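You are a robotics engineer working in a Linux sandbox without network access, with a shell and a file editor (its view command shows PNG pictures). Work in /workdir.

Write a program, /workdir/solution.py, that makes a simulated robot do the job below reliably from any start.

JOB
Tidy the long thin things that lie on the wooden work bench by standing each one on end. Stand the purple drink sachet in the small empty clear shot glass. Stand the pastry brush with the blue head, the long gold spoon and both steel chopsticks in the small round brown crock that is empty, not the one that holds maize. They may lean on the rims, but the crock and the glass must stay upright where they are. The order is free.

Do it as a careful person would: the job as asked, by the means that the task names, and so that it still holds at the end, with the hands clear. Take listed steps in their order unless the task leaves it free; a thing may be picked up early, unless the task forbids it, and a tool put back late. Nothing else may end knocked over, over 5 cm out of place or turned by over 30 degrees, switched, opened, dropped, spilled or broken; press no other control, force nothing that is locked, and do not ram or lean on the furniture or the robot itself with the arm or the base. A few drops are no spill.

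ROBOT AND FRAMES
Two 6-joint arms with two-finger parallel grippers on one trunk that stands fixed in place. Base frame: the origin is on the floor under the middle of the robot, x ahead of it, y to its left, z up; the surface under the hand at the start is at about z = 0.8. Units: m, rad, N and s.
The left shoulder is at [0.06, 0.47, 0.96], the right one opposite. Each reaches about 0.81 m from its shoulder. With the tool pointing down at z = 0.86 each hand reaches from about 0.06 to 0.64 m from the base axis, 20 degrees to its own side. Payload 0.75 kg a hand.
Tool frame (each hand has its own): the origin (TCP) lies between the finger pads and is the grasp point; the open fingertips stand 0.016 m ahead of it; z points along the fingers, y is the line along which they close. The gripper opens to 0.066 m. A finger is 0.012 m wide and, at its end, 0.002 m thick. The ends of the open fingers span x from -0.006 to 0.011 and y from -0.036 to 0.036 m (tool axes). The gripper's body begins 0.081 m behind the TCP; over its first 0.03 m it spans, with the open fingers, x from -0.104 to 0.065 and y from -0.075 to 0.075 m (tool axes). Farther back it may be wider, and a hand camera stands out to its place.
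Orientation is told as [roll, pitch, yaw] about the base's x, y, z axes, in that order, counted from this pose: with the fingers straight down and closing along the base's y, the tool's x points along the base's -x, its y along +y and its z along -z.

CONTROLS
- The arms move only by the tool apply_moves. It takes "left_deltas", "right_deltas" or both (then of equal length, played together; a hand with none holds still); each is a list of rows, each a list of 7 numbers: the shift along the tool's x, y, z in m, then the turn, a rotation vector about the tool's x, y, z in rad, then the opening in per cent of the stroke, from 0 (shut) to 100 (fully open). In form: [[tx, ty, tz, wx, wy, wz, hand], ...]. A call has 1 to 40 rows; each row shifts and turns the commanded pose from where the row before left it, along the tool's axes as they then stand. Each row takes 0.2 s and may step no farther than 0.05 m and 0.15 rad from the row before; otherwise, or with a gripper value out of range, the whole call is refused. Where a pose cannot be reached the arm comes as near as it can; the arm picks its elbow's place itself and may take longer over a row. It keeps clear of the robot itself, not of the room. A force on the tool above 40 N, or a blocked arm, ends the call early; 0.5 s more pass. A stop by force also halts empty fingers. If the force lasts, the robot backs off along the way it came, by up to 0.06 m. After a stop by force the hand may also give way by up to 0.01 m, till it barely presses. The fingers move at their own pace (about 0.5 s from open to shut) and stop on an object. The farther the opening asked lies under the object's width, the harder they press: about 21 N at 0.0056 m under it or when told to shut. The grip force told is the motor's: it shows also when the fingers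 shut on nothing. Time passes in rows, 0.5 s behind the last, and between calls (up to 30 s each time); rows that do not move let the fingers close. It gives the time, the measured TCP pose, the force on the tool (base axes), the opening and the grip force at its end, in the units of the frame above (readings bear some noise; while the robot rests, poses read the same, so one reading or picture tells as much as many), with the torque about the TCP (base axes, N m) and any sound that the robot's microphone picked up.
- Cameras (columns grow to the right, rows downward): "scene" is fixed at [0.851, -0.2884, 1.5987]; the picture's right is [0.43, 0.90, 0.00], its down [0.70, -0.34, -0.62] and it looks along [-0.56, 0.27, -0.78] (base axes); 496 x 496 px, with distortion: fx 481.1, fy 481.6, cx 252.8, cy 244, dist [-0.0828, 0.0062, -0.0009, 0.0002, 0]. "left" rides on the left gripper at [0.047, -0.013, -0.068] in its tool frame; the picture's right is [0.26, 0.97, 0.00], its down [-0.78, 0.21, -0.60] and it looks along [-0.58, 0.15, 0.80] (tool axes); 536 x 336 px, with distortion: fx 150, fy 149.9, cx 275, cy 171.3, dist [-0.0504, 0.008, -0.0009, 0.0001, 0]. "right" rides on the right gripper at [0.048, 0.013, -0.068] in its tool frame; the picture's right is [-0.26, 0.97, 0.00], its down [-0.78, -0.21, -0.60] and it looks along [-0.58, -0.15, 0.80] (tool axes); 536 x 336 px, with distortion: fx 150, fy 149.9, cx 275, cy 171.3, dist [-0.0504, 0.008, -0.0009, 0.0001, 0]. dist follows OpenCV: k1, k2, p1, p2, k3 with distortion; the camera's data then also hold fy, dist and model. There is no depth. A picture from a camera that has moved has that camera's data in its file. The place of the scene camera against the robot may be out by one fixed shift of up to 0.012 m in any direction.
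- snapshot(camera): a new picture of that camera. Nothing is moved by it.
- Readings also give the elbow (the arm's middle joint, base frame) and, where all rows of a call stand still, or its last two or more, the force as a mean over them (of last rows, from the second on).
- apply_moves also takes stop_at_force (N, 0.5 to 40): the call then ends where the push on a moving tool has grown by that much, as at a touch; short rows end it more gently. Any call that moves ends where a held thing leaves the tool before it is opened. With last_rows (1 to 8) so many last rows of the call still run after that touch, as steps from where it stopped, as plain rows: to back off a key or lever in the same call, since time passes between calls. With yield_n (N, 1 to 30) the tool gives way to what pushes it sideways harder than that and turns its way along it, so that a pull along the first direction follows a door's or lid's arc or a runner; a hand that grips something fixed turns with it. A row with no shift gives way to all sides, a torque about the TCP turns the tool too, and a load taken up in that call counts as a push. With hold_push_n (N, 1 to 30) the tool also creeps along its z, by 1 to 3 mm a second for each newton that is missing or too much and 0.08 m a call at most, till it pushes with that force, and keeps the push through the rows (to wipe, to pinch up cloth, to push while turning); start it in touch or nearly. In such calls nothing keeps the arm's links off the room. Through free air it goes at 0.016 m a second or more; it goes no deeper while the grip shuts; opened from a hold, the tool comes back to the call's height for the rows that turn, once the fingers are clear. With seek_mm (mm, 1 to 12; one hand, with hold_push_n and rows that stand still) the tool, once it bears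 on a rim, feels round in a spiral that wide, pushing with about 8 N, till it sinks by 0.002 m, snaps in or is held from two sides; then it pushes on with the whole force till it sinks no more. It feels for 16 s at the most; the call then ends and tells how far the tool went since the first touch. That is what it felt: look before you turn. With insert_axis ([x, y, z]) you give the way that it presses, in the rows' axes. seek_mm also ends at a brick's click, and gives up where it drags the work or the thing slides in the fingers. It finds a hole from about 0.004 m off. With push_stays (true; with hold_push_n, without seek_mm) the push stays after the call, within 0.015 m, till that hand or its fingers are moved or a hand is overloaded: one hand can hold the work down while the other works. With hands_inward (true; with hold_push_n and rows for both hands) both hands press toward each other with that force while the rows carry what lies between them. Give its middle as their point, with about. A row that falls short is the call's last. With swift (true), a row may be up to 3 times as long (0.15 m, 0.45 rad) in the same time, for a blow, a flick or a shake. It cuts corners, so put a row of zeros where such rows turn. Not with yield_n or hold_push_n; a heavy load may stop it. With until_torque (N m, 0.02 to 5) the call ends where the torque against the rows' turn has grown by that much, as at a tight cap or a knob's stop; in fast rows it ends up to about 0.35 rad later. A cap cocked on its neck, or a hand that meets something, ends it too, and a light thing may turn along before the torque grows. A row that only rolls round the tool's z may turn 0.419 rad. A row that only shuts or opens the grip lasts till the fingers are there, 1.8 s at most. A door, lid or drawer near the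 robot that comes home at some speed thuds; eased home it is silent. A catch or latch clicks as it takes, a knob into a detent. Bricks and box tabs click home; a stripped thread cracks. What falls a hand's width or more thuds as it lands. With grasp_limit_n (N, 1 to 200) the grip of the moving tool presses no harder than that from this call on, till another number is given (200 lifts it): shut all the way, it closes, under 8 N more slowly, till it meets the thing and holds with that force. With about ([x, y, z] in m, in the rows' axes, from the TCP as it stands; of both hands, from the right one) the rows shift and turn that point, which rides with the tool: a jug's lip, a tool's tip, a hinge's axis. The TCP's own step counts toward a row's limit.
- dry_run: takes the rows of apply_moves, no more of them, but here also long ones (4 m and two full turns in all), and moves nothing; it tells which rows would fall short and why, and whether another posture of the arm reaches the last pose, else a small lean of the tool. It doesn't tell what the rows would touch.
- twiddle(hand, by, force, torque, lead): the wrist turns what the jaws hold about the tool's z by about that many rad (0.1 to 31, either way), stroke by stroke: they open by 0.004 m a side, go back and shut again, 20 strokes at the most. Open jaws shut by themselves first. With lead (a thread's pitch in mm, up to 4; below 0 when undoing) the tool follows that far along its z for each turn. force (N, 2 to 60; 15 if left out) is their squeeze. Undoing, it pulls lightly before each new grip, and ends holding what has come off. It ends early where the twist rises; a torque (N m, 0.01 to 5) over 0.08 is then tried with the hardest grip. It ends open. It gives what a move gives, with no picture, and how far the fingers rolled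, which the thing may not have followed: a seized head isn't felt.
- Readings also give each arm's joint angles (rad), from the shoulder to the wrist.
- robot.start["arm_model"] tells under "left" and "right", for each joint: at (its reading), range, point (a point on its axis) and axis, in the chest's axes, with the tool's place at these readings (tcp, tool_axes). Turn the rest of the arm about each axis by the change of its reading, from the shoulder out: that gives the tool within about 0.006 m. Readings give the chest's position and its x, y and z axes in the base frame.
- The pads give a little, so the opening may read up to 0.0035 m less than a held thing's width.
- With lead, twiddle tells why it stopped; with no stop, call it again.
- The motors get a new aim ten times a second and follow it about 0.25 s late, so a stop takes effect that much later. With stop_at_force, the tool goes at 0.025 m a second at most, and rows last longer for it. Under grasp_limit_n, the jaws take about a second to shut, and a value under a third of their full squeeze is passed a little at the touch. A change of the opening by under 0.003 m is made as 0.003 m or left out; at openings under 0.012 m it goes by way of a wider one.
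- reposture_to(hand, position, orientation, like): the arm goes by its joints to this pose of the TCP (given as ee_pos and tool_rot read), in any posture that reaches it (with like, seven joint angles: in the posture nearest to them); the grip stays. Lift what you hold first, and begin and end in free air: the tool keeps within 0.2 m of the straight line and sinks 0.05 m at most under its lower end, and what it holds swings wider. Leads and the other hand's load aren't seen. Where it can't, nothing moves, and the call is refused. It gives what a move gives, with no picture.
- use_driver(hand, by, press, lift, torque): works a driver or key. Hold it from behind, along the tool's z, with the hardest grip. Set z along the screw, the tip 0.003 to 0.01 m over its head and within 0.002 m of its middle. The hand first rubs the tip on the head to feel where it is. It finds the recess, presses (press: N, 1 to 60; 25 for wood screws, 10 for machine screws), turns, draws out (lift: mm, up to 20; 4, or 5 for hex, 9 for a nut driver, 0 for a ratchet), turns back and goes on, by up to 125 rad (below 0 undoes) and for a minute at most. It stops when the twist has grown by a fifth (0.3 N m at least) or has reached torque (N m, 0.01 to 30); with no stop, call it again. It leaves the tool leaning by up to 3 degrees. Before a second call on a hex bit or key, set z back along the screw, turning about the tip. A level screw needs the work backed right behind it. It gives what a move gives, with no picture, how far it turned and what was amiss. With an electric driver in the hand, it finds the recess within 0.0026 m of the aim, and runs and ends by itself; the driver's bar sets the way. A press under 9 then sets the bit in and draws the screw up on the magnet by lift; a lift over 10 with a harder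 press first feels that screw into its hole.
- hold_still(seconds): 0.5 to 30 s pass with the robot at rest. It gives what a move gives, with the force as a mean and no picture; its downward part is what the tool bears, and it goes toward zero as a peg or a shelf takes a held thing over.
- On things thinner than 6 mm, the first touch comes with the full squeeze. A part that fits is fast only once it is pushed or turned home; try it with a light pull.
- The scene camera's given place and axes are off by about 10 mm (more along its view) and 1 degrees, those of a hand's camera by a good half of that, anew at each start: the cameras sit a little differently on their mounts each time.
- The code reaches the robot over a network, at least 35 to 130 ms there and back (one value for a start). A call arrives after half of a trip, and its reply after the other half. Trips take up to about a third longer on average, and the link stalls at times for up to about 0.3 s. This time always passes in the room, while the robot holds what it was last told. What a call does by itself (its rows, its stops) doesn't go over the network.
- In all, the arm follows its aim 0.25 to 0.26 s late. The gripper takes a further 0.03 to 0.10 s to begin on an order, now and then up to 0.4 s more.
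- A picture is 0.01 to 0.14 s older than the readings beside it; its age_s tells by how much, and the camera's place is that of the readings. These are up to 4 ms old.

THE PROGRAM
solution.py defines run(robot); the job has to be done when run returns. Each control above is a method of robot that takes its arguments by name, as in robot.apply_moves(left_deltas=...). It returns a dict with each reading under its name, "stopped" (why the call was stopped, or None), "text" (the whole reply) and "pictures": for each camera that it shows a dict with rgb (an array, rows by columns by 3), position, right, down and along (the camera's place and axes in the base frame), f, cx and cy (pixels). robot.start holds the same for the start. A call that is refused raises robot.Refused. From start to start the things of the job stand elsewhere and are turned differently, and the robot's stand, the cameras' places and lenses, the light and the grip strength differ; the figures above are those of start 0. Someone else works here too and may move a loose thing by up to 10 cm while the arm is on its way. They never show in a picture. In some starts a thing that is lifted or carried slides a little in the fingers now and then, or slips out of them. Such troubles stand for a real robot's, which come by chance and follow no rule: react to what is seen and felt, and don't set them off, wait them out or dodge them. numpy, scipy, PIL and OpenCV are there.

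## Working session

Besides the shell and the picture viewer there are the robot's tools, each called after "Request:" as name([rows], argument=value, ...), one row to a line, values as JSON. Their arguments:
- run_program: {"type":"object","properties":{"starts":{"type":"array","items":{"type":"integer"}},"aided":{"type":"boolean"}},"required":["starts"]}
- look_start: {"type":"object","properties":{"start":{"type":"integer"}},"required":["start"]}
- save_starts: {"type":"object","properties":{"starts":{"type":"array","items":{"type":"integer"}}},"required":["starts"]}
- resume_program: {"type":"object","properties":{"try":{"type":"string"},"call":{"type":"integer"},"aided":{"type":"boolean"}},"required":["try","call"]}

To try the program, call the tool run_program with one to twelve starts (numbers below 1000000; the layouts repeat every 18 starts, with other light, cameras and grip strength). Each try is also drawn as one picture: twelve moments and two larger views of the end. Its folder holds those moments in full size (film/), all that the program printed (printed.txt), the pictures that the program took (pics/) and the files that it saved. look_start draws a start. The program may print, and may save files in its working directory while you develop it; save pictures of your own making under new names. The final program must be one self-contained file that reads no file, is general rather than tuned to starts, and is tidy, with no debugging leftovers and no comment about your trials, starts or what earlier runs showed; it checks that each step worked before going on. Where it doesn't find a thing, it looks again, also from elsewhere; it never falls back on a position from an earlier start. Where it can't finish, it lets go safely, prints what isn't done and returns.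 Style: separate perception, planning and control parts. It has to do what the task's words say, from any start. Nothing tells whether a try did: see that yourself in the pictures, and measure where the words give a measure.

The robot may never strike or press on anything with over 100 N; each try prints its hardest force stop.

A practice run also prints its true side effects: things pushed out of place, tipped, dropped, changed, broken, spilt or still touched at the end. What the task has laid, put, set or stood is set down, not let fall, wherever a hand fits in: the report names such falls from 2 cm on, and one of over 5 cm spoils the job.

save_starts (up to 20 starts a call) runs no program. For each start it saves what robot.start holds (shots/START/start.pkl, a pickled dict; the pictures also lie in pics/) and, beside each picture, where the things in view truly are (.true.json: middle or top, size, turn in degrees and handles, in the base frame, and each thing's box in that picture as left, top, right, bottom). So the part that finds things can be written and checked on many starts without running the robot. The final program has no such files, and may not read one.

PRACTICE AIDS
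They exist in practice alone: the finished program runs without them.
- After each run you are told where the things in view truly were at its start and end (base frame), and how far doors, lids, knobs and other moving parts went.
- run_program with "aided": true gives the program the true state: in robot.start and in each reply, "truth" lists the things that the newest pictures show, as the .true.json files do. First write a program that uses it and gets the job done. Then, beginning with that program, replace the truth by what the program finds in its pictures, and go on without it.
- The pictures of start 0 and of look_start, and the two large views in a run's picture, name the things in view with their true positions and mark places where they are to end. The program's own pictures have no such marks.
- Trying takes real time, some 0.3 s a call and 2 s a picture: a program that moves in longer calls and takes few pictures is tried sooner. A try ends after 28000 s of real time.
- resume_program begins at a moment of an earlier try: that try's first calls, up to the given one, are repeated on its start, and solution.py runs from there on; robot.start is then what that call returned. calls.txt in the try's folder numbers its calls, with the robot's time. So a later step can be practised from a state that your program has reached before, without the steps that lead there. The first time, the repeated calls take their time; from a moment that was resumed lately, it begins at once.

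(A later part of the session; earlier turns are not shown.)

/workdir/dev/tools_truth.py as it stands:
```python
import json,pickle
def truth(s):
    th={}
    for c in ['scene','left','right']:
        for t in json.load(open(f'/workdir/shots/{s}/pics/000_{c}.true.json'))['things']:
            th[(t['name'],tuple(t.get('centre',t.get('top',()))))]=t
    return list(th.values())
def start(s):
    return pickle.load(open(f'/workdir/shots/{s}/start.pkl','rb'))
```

View /workdir/runs/024_start406/film.png

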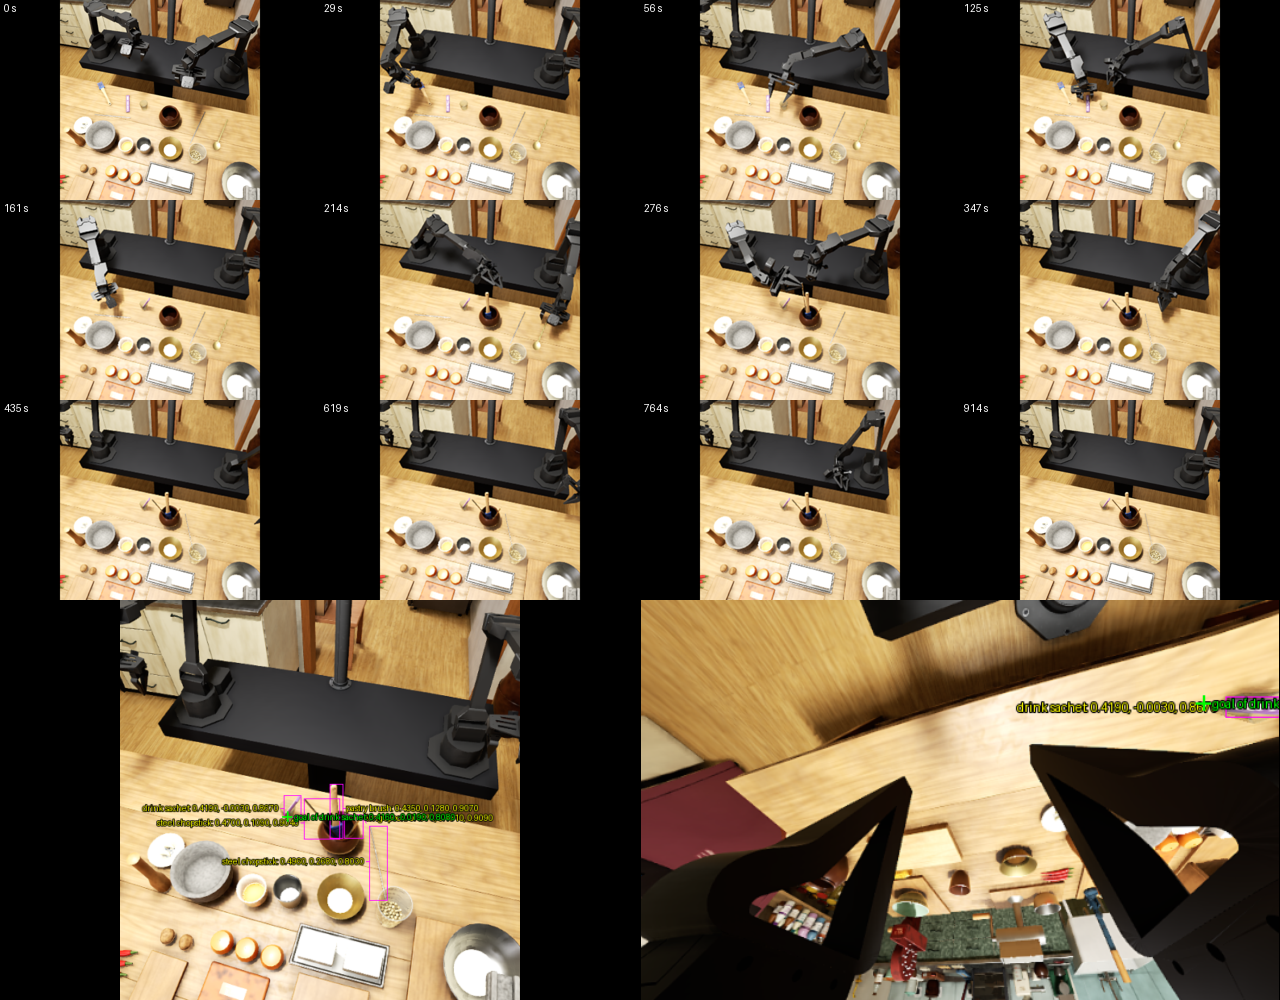

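View /workdir/runs/024_start408/film.png

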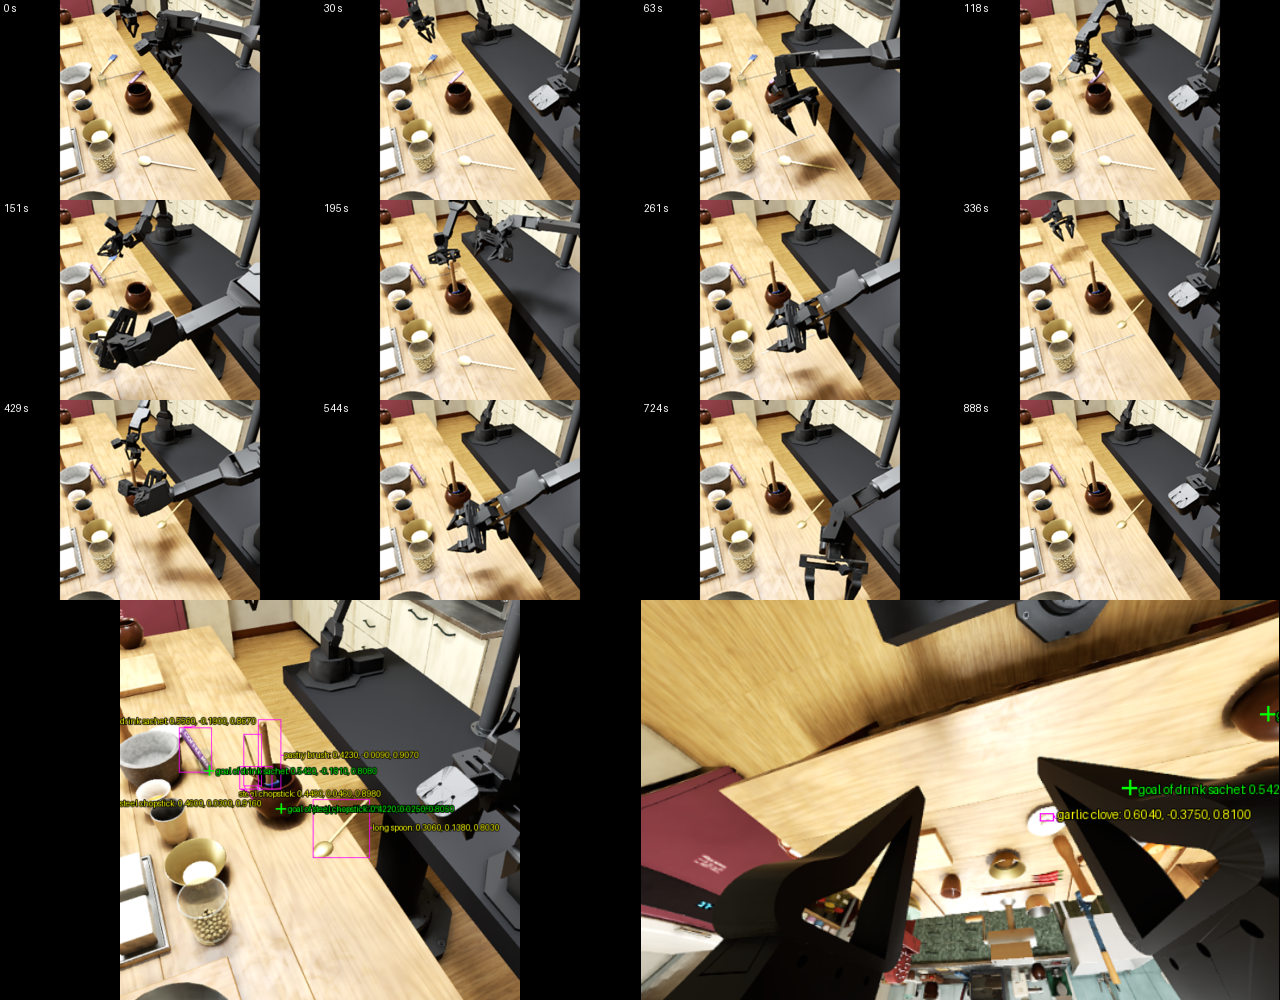

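```bash
cd /workdir; ls; wc -l src/*; cat dev/build.sh; cat dev/sets.py
```

```text
dev
pics
runs
shots
solution.py
src
start0
    28 src/p0_head.py
   125 src/p1_kin.py
   242 src/p2_cam.py
   215 src/p3_world.py
   339 src/p4_see.py
   378 src/p5_plan.py
   252 src/p6_ctl.py
   418 src/p7_job.py
  1997 total
#!/bin/bash
cd /workdir; cat src/p*.py > dev/main.py
"""Calibrated picture sets of finished runs, from their pics folders or logs. Cached in /tmp/sets."""
import glob,json,os,pickle,sys
import main
from main import *
from PIL import Image
from tools_truth import truth
np.set_printoptions(precision=3,suppress=True,linewidth=170)
Picture.__getstate__=lambda p:{k:v for k,v in p.__dict__.items() if k!='tones'}
os.makedirs('/tmp/sets',exist_ok=True)
class Fake:
    def __init__(s,start): s.start=start
def build(run):
    f=f'/tmp/sets/{run}.pkl'
    if os.path.exists(f): return pickle.load(open(f,'rb'))
    n=int(run.split('start')[1]); d=f'/workdir/runs/{run}'
    if os.path.exists(d+'/log.pkl'): start,_,x=pickle.load(open(d+'/log.pkl','rb'))
    else: start=pickle.load(open(f'/workdir/shots/{n}/start.pkl','rb'))
    if os.path.exists(d+'/pics'):
        rig=Rig(Fake(start)); cal=rig.calibration; pics=[]
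        for j in sorted(glob.glob(d+'/pics/*.json')):
            call,hand=os.path.basename(j)[:-5].split('_')
            if call=='000' or hand not in HANDS: continue
            data=json.load(open(j)); data['rgb']=np.array(Image.open(j[:-5]+'.png').convert('RGB'))
            p=Picture(data,hand,None); pl,ax=cal.mounts[hand]; tool=p.axes@ax.T
            p.posture=cal.arms[hand].solve(p.place-tool@pl,tool); p.call=int(call); pics.append(p)
        cal.fit(pics[:20]); pics=[cal.correct(p) for p in pics]
    else: pics=x['pics']
    pickle.dump(pics,open(f,'wb')); return pics
def runs(): return sorted(os.path.basename(f)[:-4] for f in glob.glob('/tmp/sets/*.pkl'))
def true_rods(run):
    K={k.name:k for k in JOB}
    R=[Rod.lying(K[t['name']],np.r_[t['centre'][:2],np.radians(t['yaw'])]) for t in truth(int(run.split('start')[1])%18) if t['name'] in K]
    return [r for i,r in enumerate(R) if all(np.linalg.norm(r.middle-q.middle)>.005 for q in R[:i])]
def n(run):
    try: return run,len(build(run))
    except Exception as e: return run,repr(e)
if __name__=='__main__':
    import multiprocessing as mp
    with mp.Pool(2) as p: print(p.map(n,[os.path.basename(d) for a in sys.argv[1:] for d in sorted(glob.glob('/workdir/runs/'+a+'*'))],1))
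```

```bash
cd /workdir; cat src/p0_head.py src/p1*.py
```

```text
"""Stand the long thin things on the bench on end: the sachet in the shot glass, the rest in the empty crock.

The file has four parts: kinematics, perception, planning and control.
"""
import itertools
from collections import Counter
from contextlib import suppress
from dataclasses import dataclass, field, replace
from functools import cached_property

import cv2
import numpy as np
from scipy import ndimage, spatial
from scipy.spatial.transform import Rotation

HANDS = ("right", "left")
SIDE = {"right": -1.0, "left": 1.0}
BENCH_Z = 0.8
REACH = (0.68, 0.6)
UP = np.array([0.0, 0.0, 1.0])
TOOL_DOWN = np.diag([-1.0, 1.0, -1.0])
STROKE = 0.066
TIP_Z = 0.016
TIP_X = (-0.001, 0.0086)
FINGER_WIDTH = 0.012
FINGER_FLARE = 0.2
FINGER_THICKENING = 0.41


# ----------------------------------------------------------------------------------------------------------------
# Kinematics
# ----------------------------------------------------------------------------------------------------------------

def unit(v):
    v = np.asarray(v, float)
    return v / np.linalg.norm(v, axis=-1, keepdims=True)


def heading(angle):
    """Level unit vectors with these bearings."""
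    angle = np.asarray(angle, float)
    return np.stack([np.cos(angle), np.sin(angle), np.zeros_like(angle)], -1)


def turn(vector):
    """Rotation matrices of rotation vectors."""
    return Rotation.from_rotvec(vector).as_matrix()


def turn_vector(matrix):
    return Rotation.from_matrix(matrix).as_rotvec()


def about(axis, angle):
    """Rotation matrices about the x (0), y (1) or z (2) axis."""
    angle = np.asarray(angle, float)
    i, j = (axis + 1) % 3, (axis + 2) % 3
    matrix = np.zeros(angle.shape + (3, 3))
    matrix[..., axis, axis] = 1.0
    matrix[..., i, i] = matrix[..., j, j] = np.cos(angle)
    matrix[..., j, i] = np.sin(angle)
    matrix[..., i, j] = -np.sin(angle)
    return matrix


def apply(matrices, vectors):
    return np.einsum("...ij,...j->...i", matrices, vectors)


def level_grid(xs, ys, z):
    return np.stack(np.meshgrid(xs, ys, [z], indexing="ij"), -1)[:, :, 0]


def search(score, starts, spread, rounds=6, count=150):
    """The best few parameter sets and their scores, by a random search that narrows from round to round."""
    best, random = np.atleast_2d(starts), np.random.default_rng(0)
    for step in range(rounds):
        trials = best[random.integers(len(best), size=count)]
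        trials = np.concatenate([best, trials + 0.6 ** step * np.asarray(spread) * random.normal(size=trials.shape)])
        scores = score(trials)
        order = np.argsort(-scores)[:6]
        best = trials[order]
    return best, scores[order]


class ArmModel:
    """Closed-form kinematics of one arm, for any batch of postures.

    A posture holds six angles: waist bearing, upper arm dip, elbow bend, forearm roll, wrist pitch, wrist roll.
    """

    JOINTS = [0, 1, 3, 4, 5, 6]
    WRIST_TO_TOOL = np.array([[0.0, 0.0, 1.0], [0.0, 1.0, 0.0], [-1.0, 0.0, 0.0]])

    def __init__(self, model, chest_place, chest_axes):
        points = np.array(model["point"])[self.JOINTS] @ chest_axes + chest_place
        axes = np.array(model["axis"])[self.JOINTS] @ chest_axes
        tcp = np.array(model["tcp"]) @ chest_axes + chest_place
        tool = (np.array(model["tool_axes"]) @ chest_axes).T
        self.shoulder, elbow, wrist = points[1], points[2], points[4]
        self.upper = np.linalg.norm(elbow - self.shoulder)
        self.fore = np.linalg.norm(wrist - elbow)
        self.hand = np.linalg.norm(tcp - wrist)
        readings = np.array(model["at"])[self.JOINTS]
        posture = self.solve(tcp, tool, np.sign(readings[4]))
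        self.sign = np.sign((self.joint_axes(posture)[1] * axes).sum(1))
        self.zero = posture - self.sign * readings
        self.limits = np.sort(self.zero[:, None] + self.sign[:, None] * np.array(model["range"])[self.JOINTS], 1)

    def posture(self, readings):
        return self.zero + self.sign * np.array(readings)[self.JOINTS]

    def readings(self, posture):
        return np.insert(self.sign * (posture - self.zero), 2, 0.0)

    def frames(self, q):
        """Elbow, wrist and TCP places, and the axes of the forearm and of the tool."""
        waist = about(2, q[..., 0])
        forearm = waist @ about(1, q[..., 1] + q[..., 2])
        elbow = self.shoulder + self.upper * (waist @ about(1, q[..., 1]))[..., 0]
        wrist = elbow + self.fore * forearm[..., 0]
        tool = forearm @ about(0, q[..., 3]) @ about(1, q[..., 4]) @ about(0, q[..., 5]) @ self.WRIST_TO_TOOL
        return elbow, wrist, wrist + self.hand * tool[..., 2], forearm, tool

    def pose(self, q):
        _, _, tcp, _, tool = self.frames(q)
        return tcp, tool

    def joint_axes(self, q):
        """A point on each joint's axis, and the axis."""
        elbow, wrist, _, forearm, tool = self.frames(q)
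        shoulder = np.broadcast_to(self.shoulder, wrist.shape)
        pitch = (forearm @ about(0, q[..., 3]))[..., 1]
        waist = np.broadcast_to(UP, wrist.shape)
        axes = [waist, forearm[..., 1], forearm[..., 1], forearm[..., 0], pitch, tool[..., 2]]
        return np.stack([shoulder, shoulder, elbow, wrist, wrist, wrist], -2), np.stack(axes, -2)

    def solve(self, tcp, tool, branch=1.0):
        """Elbow-up postures for tool poses, with the wrist pitch of the branch's sign. NaN where out of reach."""
        reach = tcp - self.hand * tool[..., 2] - self.shoulder
        length = np.linalg.norm(reach, axis=-1)
        bearing = np.arctan2(reach[..., 1], reach[..., 0])
        cosine = (length ** 2 - self.upper ** 2 - self.fore ** 2) / (2 * self.upper * self.fore)
        bend = np.arccos(np.where(np.abs(cosine) <= 1.0, cosine, np.nan))
        dip = -np.arcsin(reach[..., 2] / length)
        dip = dip - np.arctan2(self.fore * np.sin(bend), self.upper + self.fore * np.cos(bend))
        forearm = about(2, bearing) @ about(1, dip + bend)
        m = np.swapaxes(forearm, -1, -2) @ tool @ self.WRIST_TO_TOOL.T
        pitch = branch * np.arccos(np.clip(m[..., 0, 0], -1.0, 1.0))
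        fore_roll = np.arctan2(branch * m[..., 1, 0], -branch * m[..., 2, 0])
        wrist_roll = np.arctan2(branch * m[..., 0, 1], branch * m[..., 0, 2])
        return np.stack([bearing, dip, bend, fore_roll, pitch, wrist_roll], -1)
```

```bash
cd /workdir; cat src/p2_cam.py src/p3_world.py
```

```text
# ----------------------------------------------------------------------------------------------------------------
# Perception: cameras and their calibration
# ----------------------------------------------------------------------------------------------------------------

def clipping(values):
    """Zero for colour values well under full scale, and one for those that are cut off at it."""
    return np.clip((values - np.float32(232)) / 21, 0.0, 1.0)


def unclipped(rgb):
    """A picture whose cut-off red and green are made up as they would be on wood, but so that white stays paler."""
    red, green, blue = cv2.split(rgb.astype(np.float32))
    green += clipping(green) * np.clip(1.33 * blue - green, 0.0, 45.0)
    red += clipping(red) * np.clip(1.12 * green - red, 0.0, 70.0)
    return cv2.merge([red, green, blue])


class Picture:
    """One picture with its camera. `place` and `axes` are the told pose until the calibration corrects them."""

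    def __init__(self, data, hand, posture):
        self.rgb = np.ascontiguousarray(data["rgb"], np.uint8)
        self.hand, self.posture = hand, posture
        self.told_place = self.place = np.array(data["position"], float)
        axes = np.array([data["right"], data["down"], data["along"]], float).T
        self.told_axes = self.axes = Rotation.from_matrix(axes).as_matrix()
        self.focal = np.array([data["f"], data.get("fy", data["f"])], float)
        self.centre = np.array([data["cx"], data["cy"]], float) - 0.5
        self.dist = np.array(data.get("dist", np.zeros(5)), float)
        self.free = np.ones(self.rgb.shape[:2], bool)

    @cached_property
    def tones(self):
        """Log brightness, redness and blueness of each pixel, less the bench's. NaN where the own fingers are."""
        red, green, blue = cv2.split(cv2.GaussianBlur(np.log(unclipped(self.rgb) + 20), (0, 0), 0.6))
        tones = cv2.merge([(red + green + blue) / 3, 2.5 * (red - green), 2 * blue - red - green])
        tones[~self.free] = np.nan
        spots = level_grid(np.arange(0.36, 0.6, 0.01), np.arange(-0.6, 0.6, 0.01), BENCH_Z).reshape(-1, 3)
        spots = spots[self.shows(spots)]
        spots = spots[np.argsort(np.linalg.norm(spots - self.place, axis=1))[:900]]
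        values = sample(tones, self.project(spots), np.nan) if len(spots) else tones[self.free]
        return tones - np.nanmedian(values, 0)

    def glare(self, points):
        """One where red is cut off at these points, so that their redness is unknown, and zero where it isn't."""
        return clipping(sample(self.rgb, self.project(points))[..., 0])

    def blank(self, points, radius):
        """Takes what lies within a radius of these points out of the picture."""
        local = (points - self.place) @ self.axes
        sizes = self.focal[0] * radius / np.maximum(local[:, 2], 0.02)
        free = self.free.astype(np.uint8)
        for (column, row), size in zip(self.pixels(local), sizes):
            cv2.circle(free, (round(column), round(row)), round(size), 0, -1)
        self.free = free > 0

    def shows(self, points):
        return sample(self.free.astype(np.float32), self.project(points)) > 0.99

    def pixels(self, local):
        """Pixels of points given in the camera's axes; far outside the picture for points that it can't show."""
        depth = np.maximum(local[..., 2], 1e-6)
        x, y = local[..., 0] / depth, local[..., 1] / depth
        r2 = x * x + y * y
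        k1, k2, p1, p2, k3 = self.dist
        corner = 1.5 * ((np.array(self.rgb.shape[1::-1]) / 2 / self.focal) ** 2).sum()
        hidden = (r2 > corner) | (local[..., 2] < 0.005)
        r2 = np.minimum(r2, corner)
        gain = 1 + r2 * (k1 + r2 * (k2 + r2 * k3))
        bent = np.stack([x * gain + 2 * p1 * x * y + p2 * (r2 + 2 * x * x),
                         y * gain + p1 * (r2 + 2 * y * y) + 2 * p2 * x * y], -1)
        return np.where(hidden[..., None], -1e4, bent * self.focal + self.centre)

    def project(self, points):
        return self.pixels((points - self.place) @ self.axes)

    def local_rays(self, pixels):
        matrix = np.array([[self.focal[0], 0, self.centre[0]], [0, self.focal[1], self.centre[1]], [0, 0, 1]])
        flat = cv2.undistortPointsIter(np.asarray(pixels, float).reshape(-1, 1, 2), matrix, self.dist, None, None,
                                       (cv2.TERM_CRITERIA_COUNT, 20, 0)).reshape(-1, 2)
        return unit(np.c_[flat, np.ones(len(flat))])


def sample(image, pixels, outside=0.0):
    """Bilinear samples of an image at an array of (column, row) pairs."""
    flat = pixels.reshape(-1, 2).astype(np.float32)
    width = 1024
    padded = np.zeros((-(-len(flat) // width) * width, 2), np.float32)
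    padded[:len(flat)] = flat
    values = cv2.remap(image, padded.reshape(-1, width, 2), None, cv2.INTER_LINEAR,
                       borderMode=cv2.BORDER_CONSTANT, borderValue=(outside,) * 4)
    return values.reshape((-1,) + image.shape[2:])[:len(flat)].reshape(pixels.shape[:-1] + image.shape[2:])


def finger_distance(pictures):
    """Signed distance in pixels to the open fingers' outline: the part that stays dark in one hand's pictures."""
    zoom = 3
    bright = np.percentile([p.rgb.max(2) for p in pictures], 85, axis=0).astype(np.float32)
    low, high = np.percentile(bright[90:220, 170:380], [8, 75])
    big = cv2.resize(bright, None, fx=zoom, fy=zoom, interpolation=cv2.INTER_CUBIC)
    parts, _ = ndimage.label(big < (low + high) / 2)
    large = np.flatnonzero(np.bincount(parts.ravel()) > 0.01 * parts.size)
    fingers = np.isin(parts, large[large > 0])
    distance = np.where(fingers, 0.5 - ndimage.distance_transform_edt(fingers),
                        ndimage.distance_transform_edt(~fingers) - 0.5) / zoom
    return cv2.resize(distance.astype(np.float32), bright.shape[::-1], interpolation=cv2.INTER_AREA)


def keypoints(picture):
    """Rays (camera axes) and descriptors of a picture's SIFT points."""
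    grey = cv2.resize(cv2.cvtColor(picture.rgb, cv2.COLOR_RGB2GRAY), None, fx=2, fy=2, interpolation=cv2.INTER_CUBIC)
    mask = cv2.resize(cv2.erode(picture.free.astype(np.uint8), np.ones((7, 7), np.uint8)), grey.shape[::-1])
    points, descriptors = cv2.SIFT_create(contrastThreshold=0.015).detectAndCompute(grey, mask)
    if descriptors is None:
        return np.zeros((0, 3)), np.zeros((0, 128), np.float32)
    small = np.array([p.size < 16 for p in points])
    pixels = (np.array([p.pt for p in points]) - 0.75) / 2
    return picture.local_rays(pixels[small]), np.sqrt(descriptors / descriptors.sum(1, keepdims=True))[small]


def match_keypoints(first, second, keys_a, keys_b, gate):
    """Pairs of rays that look alike and lie within `gate` rad of each other's epipolar plane."""
    (rays_a, looks_a), (rays_b, looks_b) = keys_a, keys_b
    if min(len(rays_a), len(rays_b)) < 10 or np.linalg.norm(second.place - first.place) < 0.02:
        return np.zeros((0, 3)), np.zeros((0, 3))
    a, b = (rays_a @ first.axes.T).astype(np.float32), (rays_b @ second.axes.T).astype(np.float32)
    base = unit(second.place - first.place).astype(np.float32)
    normals = unit(np.cross(base, a)).astype(np.float32)
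    likeness = looks_a @ looks_b.T
    likeness[(np.abs(normals @ b.T) > gate) | ((a @ base)[:, None] < (b @ base)[None] - gate)] = 0
    rows, best = np.arange(len(a)), likeness.argmax(1)
    top = likeness[rows, best]
    mutual = likeness.argmax(0)[best] == rows
    likeness[rows, best] = 0
    good = mutual & (top > 0.88) & (1 - top < 0.55 * (1 - likeness.max(1)))
    return rays_a[good], rays_b[best[good]]


def finger_outline():
    """Points (tool frame) on the edges that bound the open fingertips as the hand's camera sees them."""
    inner = STROKE / 2
    points = [(x, inner, TIP_Z) for x in (0.0015, 0.004, 0.006)]
    for back in (0.004, 0.009, 0.014):
        points += [(TIP_X[0] - FINGER_FLARE * back, inner, TIP_Z - back),
                   (TIP_X[1] + FINGER_FLARE * back, inner + 0.002 + FINGER_THICKENING * back, TIP_Z - back)]
    return np.concatenate([points, np.array(points) * [1, -1, 1]])


class Calibration:
    """Each arm's joint offsets and the true seat of its camera, found from the pictures themselves.

    It fits the points that several pictures share, the height of the bench top and the outline of the fingertips.
    """

    SPREAD = np.r_[0.005, 0.005, 0.006, 0.03, 0.03, 0.03, [0.006] * 3, [0.008] * 3]

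    def __init__(self, arms, mounts):
        self.arms, self.mounts = arms, mounts
        self.values = {hand: np.zeros(12) for hand in HANDS}
        self.fingers, self.free = {}, {}

    def offsets(self, hand):
        return self.values[hand][:6]

    def mount(self, hand, values=None):
        """The camera's place and axes in the tool frame."""
        values = self.values[hand] if values is None else values
        place, axes = self.mounts[hand]
        return place + axes @ values[6:9], axes @ turn(values[9:12])

    def camera_poses(self, hand, postures, places, axes, values):
        points, joint_axes = self.arms[hand].joint_axes(postures)
        places, axes = places + axes @ values[6:9], axes @ turn(values[9:12])
        for joint in range(5, -1, -1):
            shift = turn(joint_axes[:, joint] * values[joint])
            places, axes = points[:, joint] + apply(shift, places - points[:, joint]), shift @ axes
        return places, axes

    def correct(self, picture):
        places, axes = self.camera_poses(picture.hand, picture.posture[None], picture.told_place[None],
                                         picture.told_axes[None], self.values[picture.hand])
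        picture.place, picture.axes = places[0], axes[0]
        picture.free = self.free.get(picture.hand, picture.free)
        return picture

    def fit(self, pictures):
        """Calibrates from pictures taken with open fingers. Returns how many matched points agree with the result."""
        for hand in HANDS:
            self.fingers[hand] = finger_distance([p for p in pictures if p.hand == hand])
            self.free[hand] = self.fingers[hand] > 2.5
        keys = [keypoints(self.correct(p)) for p in pictures]
        agreeing = 0
        for gate, scales, fine in ((0.15, (6, 4, 3, 2, 1.5, 1, 1), False), (0.02, (1.5, 1, 1, 0.7, 0.5, 0.5), True)):
            found = [(i, j) + match_keypoints(pictures[i], pictures[j], keys[i], keys[j], gate)
                     for i, j in itertools.combinations(range(len(pictures)), 2)]
            matches = (np.concatenate([np.full(len(a), i) for i, _, a, _ in found]),
                       np.concatenate([np.full(len(a), j) for _, j, a, _ in found]),
                       np.concatenate([a for _, _, a, _ in found]), np.concatenate([b for _, _, _, b in found]))
            agreeing = self._adjust(pictures, matches, scales, fine)
            for picture in pictures:
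                self.correct(picture)
        return agreeing

    def _errors(self, x, pictures, matches):
        """Errors in pixels: off the epipolar plane, off the bench plane, off the fingers' outline."""
        places, axes, outline = np.zeros((len(pictures), 3)), np.zeros((len(pictures), 3, 3)), []
        for hand, values in zip(HANDS, x.reshape(2, 12)):
            own = [k for k, p in enumerate(pictures) if p.hand == hand]
            told = map(np.array, zip(*[(p.posture, p.told_place, p.told_axes) for p in pictures if p.hand == hand]))
            places[own], axes[own] = self.camera_poses(hand, *told, values)
            place, mount_axes = self.mount(hand, values)
            pixels = pictures[own[0]].pixels((finger_outline() - place) @ mount_axes)
            outline.append(ndimage.map_coordinates(self.fingers[hand], pixels.T[::-1], order=1, mode="nearest"))
        i, j, rays_a, rays_b = matches
        a, b, base = apply(axes[i], rays_a), apply(axes[j], rays_b), places[j] - places[i]
        normal_a, normal_b = np.cross(base, a), np.cross(base, b)
        focal = pictures[0].focal[0]
        epipolar = focal * (normal_a * b).sum(1) / np.sqrt((normal_a ** 2).sum(1) + (normal_b ** 2).sum(1))
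        far_a = (BENCH_Z - places[i, 2]) / np.minimum(a[:, 2], -0.01)
        far_b = (BENCH_Z - places[j, 2]) / np.minimum(b[:, 2], -0.01)
        gap = far_a[:, None] * a - far_b[:, None] * b - base
        along = unit(base[:, :2] + 1e-9)
        slant = np.hypot(far_a ** 2 / (places[i, 2] - BENCH_Z), far_b ** 2 / (places[j, 2] - BENCH_Z))
        bench = np.where(np.maximum(far_a, far_b) < 0.55, focal * (gap[:, :2] * along).sum(1) / slant, 100.0)
        return epipolar, bench, np.concatenate(outline)

    def _adjust(self, pictures, matches, scales, fine):
        """Gauss-Newton steps with a robust weight whose scale shrinks from step to step."""
        x = np.concatenate([self.values[hand] for hand in HANDS])
        spread = np.tile(self.SPREAD, 2)
        for scale in scales:
            epipolar, bench, outline = self._errors(x, pictures, matches)
            fits = 1 / (1 + (epipolar / scale) ** 2) ** 2
            weights = np.r_[fits, fine * fits / (1 + (bench / scale) ** 2) ** 2, fine * 8 / (1 + (outline / 3) ** 2)]
            errors = np.r_[epipolar, bench, outline]
            slopes = np.array([(np.concatenate(self._errors(x + step, pictures, matches)) - errors) / 1e-5
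                               for step in 1e-5 * np.eye(len(x))])
            x = x - np.linalg.solve((slopes * weights) @ slopes.T + np.diag(spread ** -2.0),
                                    slopes @ (weights * errors) + x / spread ** 2)
        self.values = dict(zip(HANDS, x.reshape(2, 12)))
        return int((np.abs(self._errors(x, pictures, matches)[0]) < 0.5).sum())


# ----------------------------------------------------------------------------------------------------------------
# The things of the job, and what is known about where they are
# ----------------------------------------------------------------------------------------------------------------

@dataclass(frozen=True)
class VesselKind:
    """A round vessel: its radii at some heights over the bench, and how the tones step at its outline and mouth."""
    name: str
    heights: tuple
    outer: tuple
    inner: tuple
    floor: float
    mouth: tuple
    shade: tuple
    mouth_shade: tuple
    clear: bool

    @property
    def height(self):
        return self.heights[-1]


CROCK = VesselKind("crock", heights=(0.0, 0.02, 0.04, 0.06, 0.075, 0.09, 0.101),
                   outer=(0.036, 0.053, 0.059, 0.057, 0.053, 0.045, 0.044),
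                   inner=(0.028, 0.045, 0.052, 0.05, 0.046, 0.036, 0.037), floor=0.005, mouth=(0.037, 0.094),
                   shade=(1.0, -2.0, 0.0), mouth_shade=(1.5, 0.5, -1.0), clear=False)
GLASS = VesselKind("shot glass", heights=(0.0, 0.057), outer=(0.019, 0.0235), inner=(0.014, 0.0205), floor=0.008,
                   mouth=(0.023, 0.057), shade=(13.0, 6.0, 0.0), mouth_shade=(13.0, 6.0, 0.0), clear=True)


@dataclass(frozen=True)
class Kind:
    """A long thing. Stations are measured from its foot, the end that it is to stand on.

    Each part has the station where it ends and a tint: weights under which its tones exceed the bench's by one or more.
    It is stood with the given lean; a steel tip skids on the floor unless it stands all but upright.
    """
    name: str
    stations: tuple
    half_widths: tuple
    thickness: float
    parts: tuple
    grips: tuple
    squeeze: float
    home: VesselKind
    lean: float
    reversible: bool

    @property
    def length(self):
        return self.stations[-1]

    @property
    def marks(self):
        """The stations at which its outline is looked for."""
        return np.linspace(0.002, self.length - 0.002, round(self.length / 0.004))

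    def split(self, stations):
        """For each part: which of these stations it holds, and its tint."""
        starts = [0.0] + [end for end, _ in self.parts]
        return [((stations >= start) & (stations < end), tint) for start, (end, tint) in zip(starts, self.parts)]

    def half_width(self, station):
        return np.interp(station, self.stations, self.half_widths)

    def cloud(self):
        """Middles of balls as wide as its thickness that fill it (along, across, out of its face)."""
        radius = self.thickness / 2
        points = []
        for station in np.linspace(radius, self.length - radius, round(self.length / 0.006)):
            side = max(self.half_width(station) - radius, 0.0)
            points += [(station, across, 0.0) for across in np.linspace(-side, side, 1 + int(side / 0.003))]
        return np.array(points)


SACHET = Kind("drink sachet", stations=(0.0, 0.125), half_widths=(0.011, 0.011), thickness=0.008,
              parts=((0.125, (0, 0, 4)),), grips=(0.09, 0.1, 0.11),
              squeeze=10.0, home=GLASS, lean=0.26, reversible=True)
BRUSH = Kind("pastry brush", stations=(0.0, 0.058, 0.059, 0.095, 0.206),
             half_widths=(0.018, 0.018, 0.0125, 0.009, 0.0085), thickness=0.011,
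             parts=((0.058, (0, 0, 2.5)), (0.206, None)), grips=(0.14, 0.155, 0.17, 0.185),
             squeeze=20.0, home=CROCK, lean=0.16, reversible=False)
SPOON = Kind("long spoon", stations=(0.0, 0.005, 0.012, 0.025, 0.038, 0.045, 0.05, 0.211),
             half_widths=(0.003, 0.012, 0.017, 0.02, 0.017, 0.012, 0.0035, 0.0035), thickness=0.005,
             parts=((0.05, None), (0.211, (0, -15, 0))), grips=(0.14, 0.155, 0.17, 0.185),
             squeeze=20.0, home=CROCK, lean=0.21, reversible=False)
CHOPSTICK = Kind("steel chopstick", stations=(0.0, 0.224), half_widths=(0.003, 0.003), thickness=0.003,
                 parts=((0.224, (0, 0, 10)),), grips=(0.14, 0.155, 0.17, 0.185, 0.2),
                 squeeze=20.0, home=CROCK, lean=0.078, reversible=True)
JOB = (SACHET, BRUSH, SPOON, CHOPSTICK, CHOPSTICK)


@dataclass(eq=False)
class Rod:
    """A long thing at a place. The columns of `axes` run along it from the foot, across it and out of its face."""
    kind: Kind
    foot: np.ndarray
    axes: np.ndarray

    @classmethod
    def lying(cls, kind, place):
        """Flat on the bench, with its middle's x and y and its bearing given. Also for a batch of these."""
        along = heading(place[..., 2])
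        middle = place * [1, 1, 0] + (BENCH_Z + kind.thickness / 2) * UP
        return cls(kind, middle - along * kind.length / 2, np.stack([along, np.cross(UP, along), 0 * along + UP], -1))

    @property
    def place(self):
        return np.r_[self.middle[:2], np.arctan2(self.axes[1, 0], self.axes[0, 0])]

    @property
    def middle(self):
        return self.at(self.kind.length / 2)

    @property
    def sway(self):
        """How far from here a standing rod's top may be: the more it leans, the farther it slides along the rim."""
        return 0.025 + 0.45 * self.kind.length * np.linalg.norm(self.axes[:2, 0])

    def at(self, station):
        return self.foot + np.multiply.outer(station, self.axes[:, 0])

    def at_height(self, z):
        return self.at((z - self.foot[2]) / self.axes[2, 0])

    def shifted(self, shift):
        return Rod(self.kind, self.foot + shift, self.axes)

    def reversed(self):
        return Rod(self.kind, self.at(self.kind.length), self.axes * [-1, -1, 1])

    def placed(self, origin, axes):
        """This rod, given in a frame, in the base frame."""
        return Rod(self.kind, origin + axes @ self.foot, axes @ self.axes)

    def seen_from(self, origin, axes):
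        return Rod(self.kind, (self.foot - origin) @ axes, axes.T @ self.axes)

    def cloud(self):
        return self.foot + self.kind.cloud() @ self.axes.T

    def distance(self, points):
        """About how far points are from its surface."""
        along, across, out = np.moveaxis((points - self.foot) @ self.axes, -1, 0)
        radius = self.kind.thickness / 2
        nearest = np.clip(along, radius, self.kind.length - radius)
        beside = np.maximum(np.abs(across) - np.maximum(self.kind.half_width(nearest) - radius, 0.0), 0.0)
        return np.sqrt((along - nearest) ** 2 + beside ** 2 + out ** 2) - radius


@dataclass(eq=False)
class Vessel:
    kind: VesselKind
    centre: np.ndarray

    @property
    def top(self):
        """The middle of its rim."""
        return np.r_[self.centre, BENCH_Z + self.kind.height]

    def polar(self, points):
        return np.hypot(points[..., 0] - self.centre[0], points[..., 1] - self.centre[1]), points[..., 2] - BENCH_Z

    def distance(self, points):
        """About how far points are from it, taken as a solid."""
        radius, height = self.polar(points)
        beside = radius - np.interp(height, self.kind.heights, self.kind.outer)
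        over = height - self.kind.height
        return np.hypot(np.maximum(beside, 0.0), np.maximum(over, 0.0)) + np.minimum(np.maximum(beside, over), 0.0)

    def room(self, points):
        """How far points in it or over it are from its wall."""
        radius, height = self.polar(points)
        beside = np.interp(height, self.kind.heights, self.kind.inner) - radius
        over = height - self.kind.height
        return np.where(over > 0, np.hypot(np.maximum(beside, 0.0), over), beside)


class Clutter:
    """The other things on the bench, as a map of heights."""

    CELL = 0.006
    X = np.arange(0.24, 0.86, CELL)
    Y = np.arange(-0.72, 0.72, CELL)
    Z = np.arange(BENCH_Z + CELL / 2, 1.14, CELL)

    def __init__(self, heights):
        self.heights = heights
        free = self.Z > heights[..., None]
        self.field = ((ndimage.distance_transform_edt(free) - 0.5) * self.CELL).astype(np.float32)

    def distance(self, points):
        cells = np.rint((points - [self.X[0], self.Y[0], self.Z[0]]) / self.CELL).astype(int)
        inside = np.clip(cells, 0, np.array(self.field.shape) - 1)
        beyond = np.linalg.norm(cells - inside, axis=-1) * self.CELL
        return np.hypot(np.maximum(self.field[inside[..., 0], inside[..., 1], inside[..., 2]], 0.0), beyond)


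@dataclass
class World:
    """What is known of the bench. `edge` gives the x of its front edge as a polynomial of y.

    `standing` holds the poses in which rods stand in the vessels, or may stand, and which the hands keep clear of.
    """
    clutter: Clutter
    edge: np.ndarray = None
    vessels: dict = field(default_factory=dict)
    lying: list = field(default_factory=list)
    standing: list = field(default_factory=list)

    @property
    def things(self):
        return [*self.vessels.values(), *self.lying, *self.standing]
```

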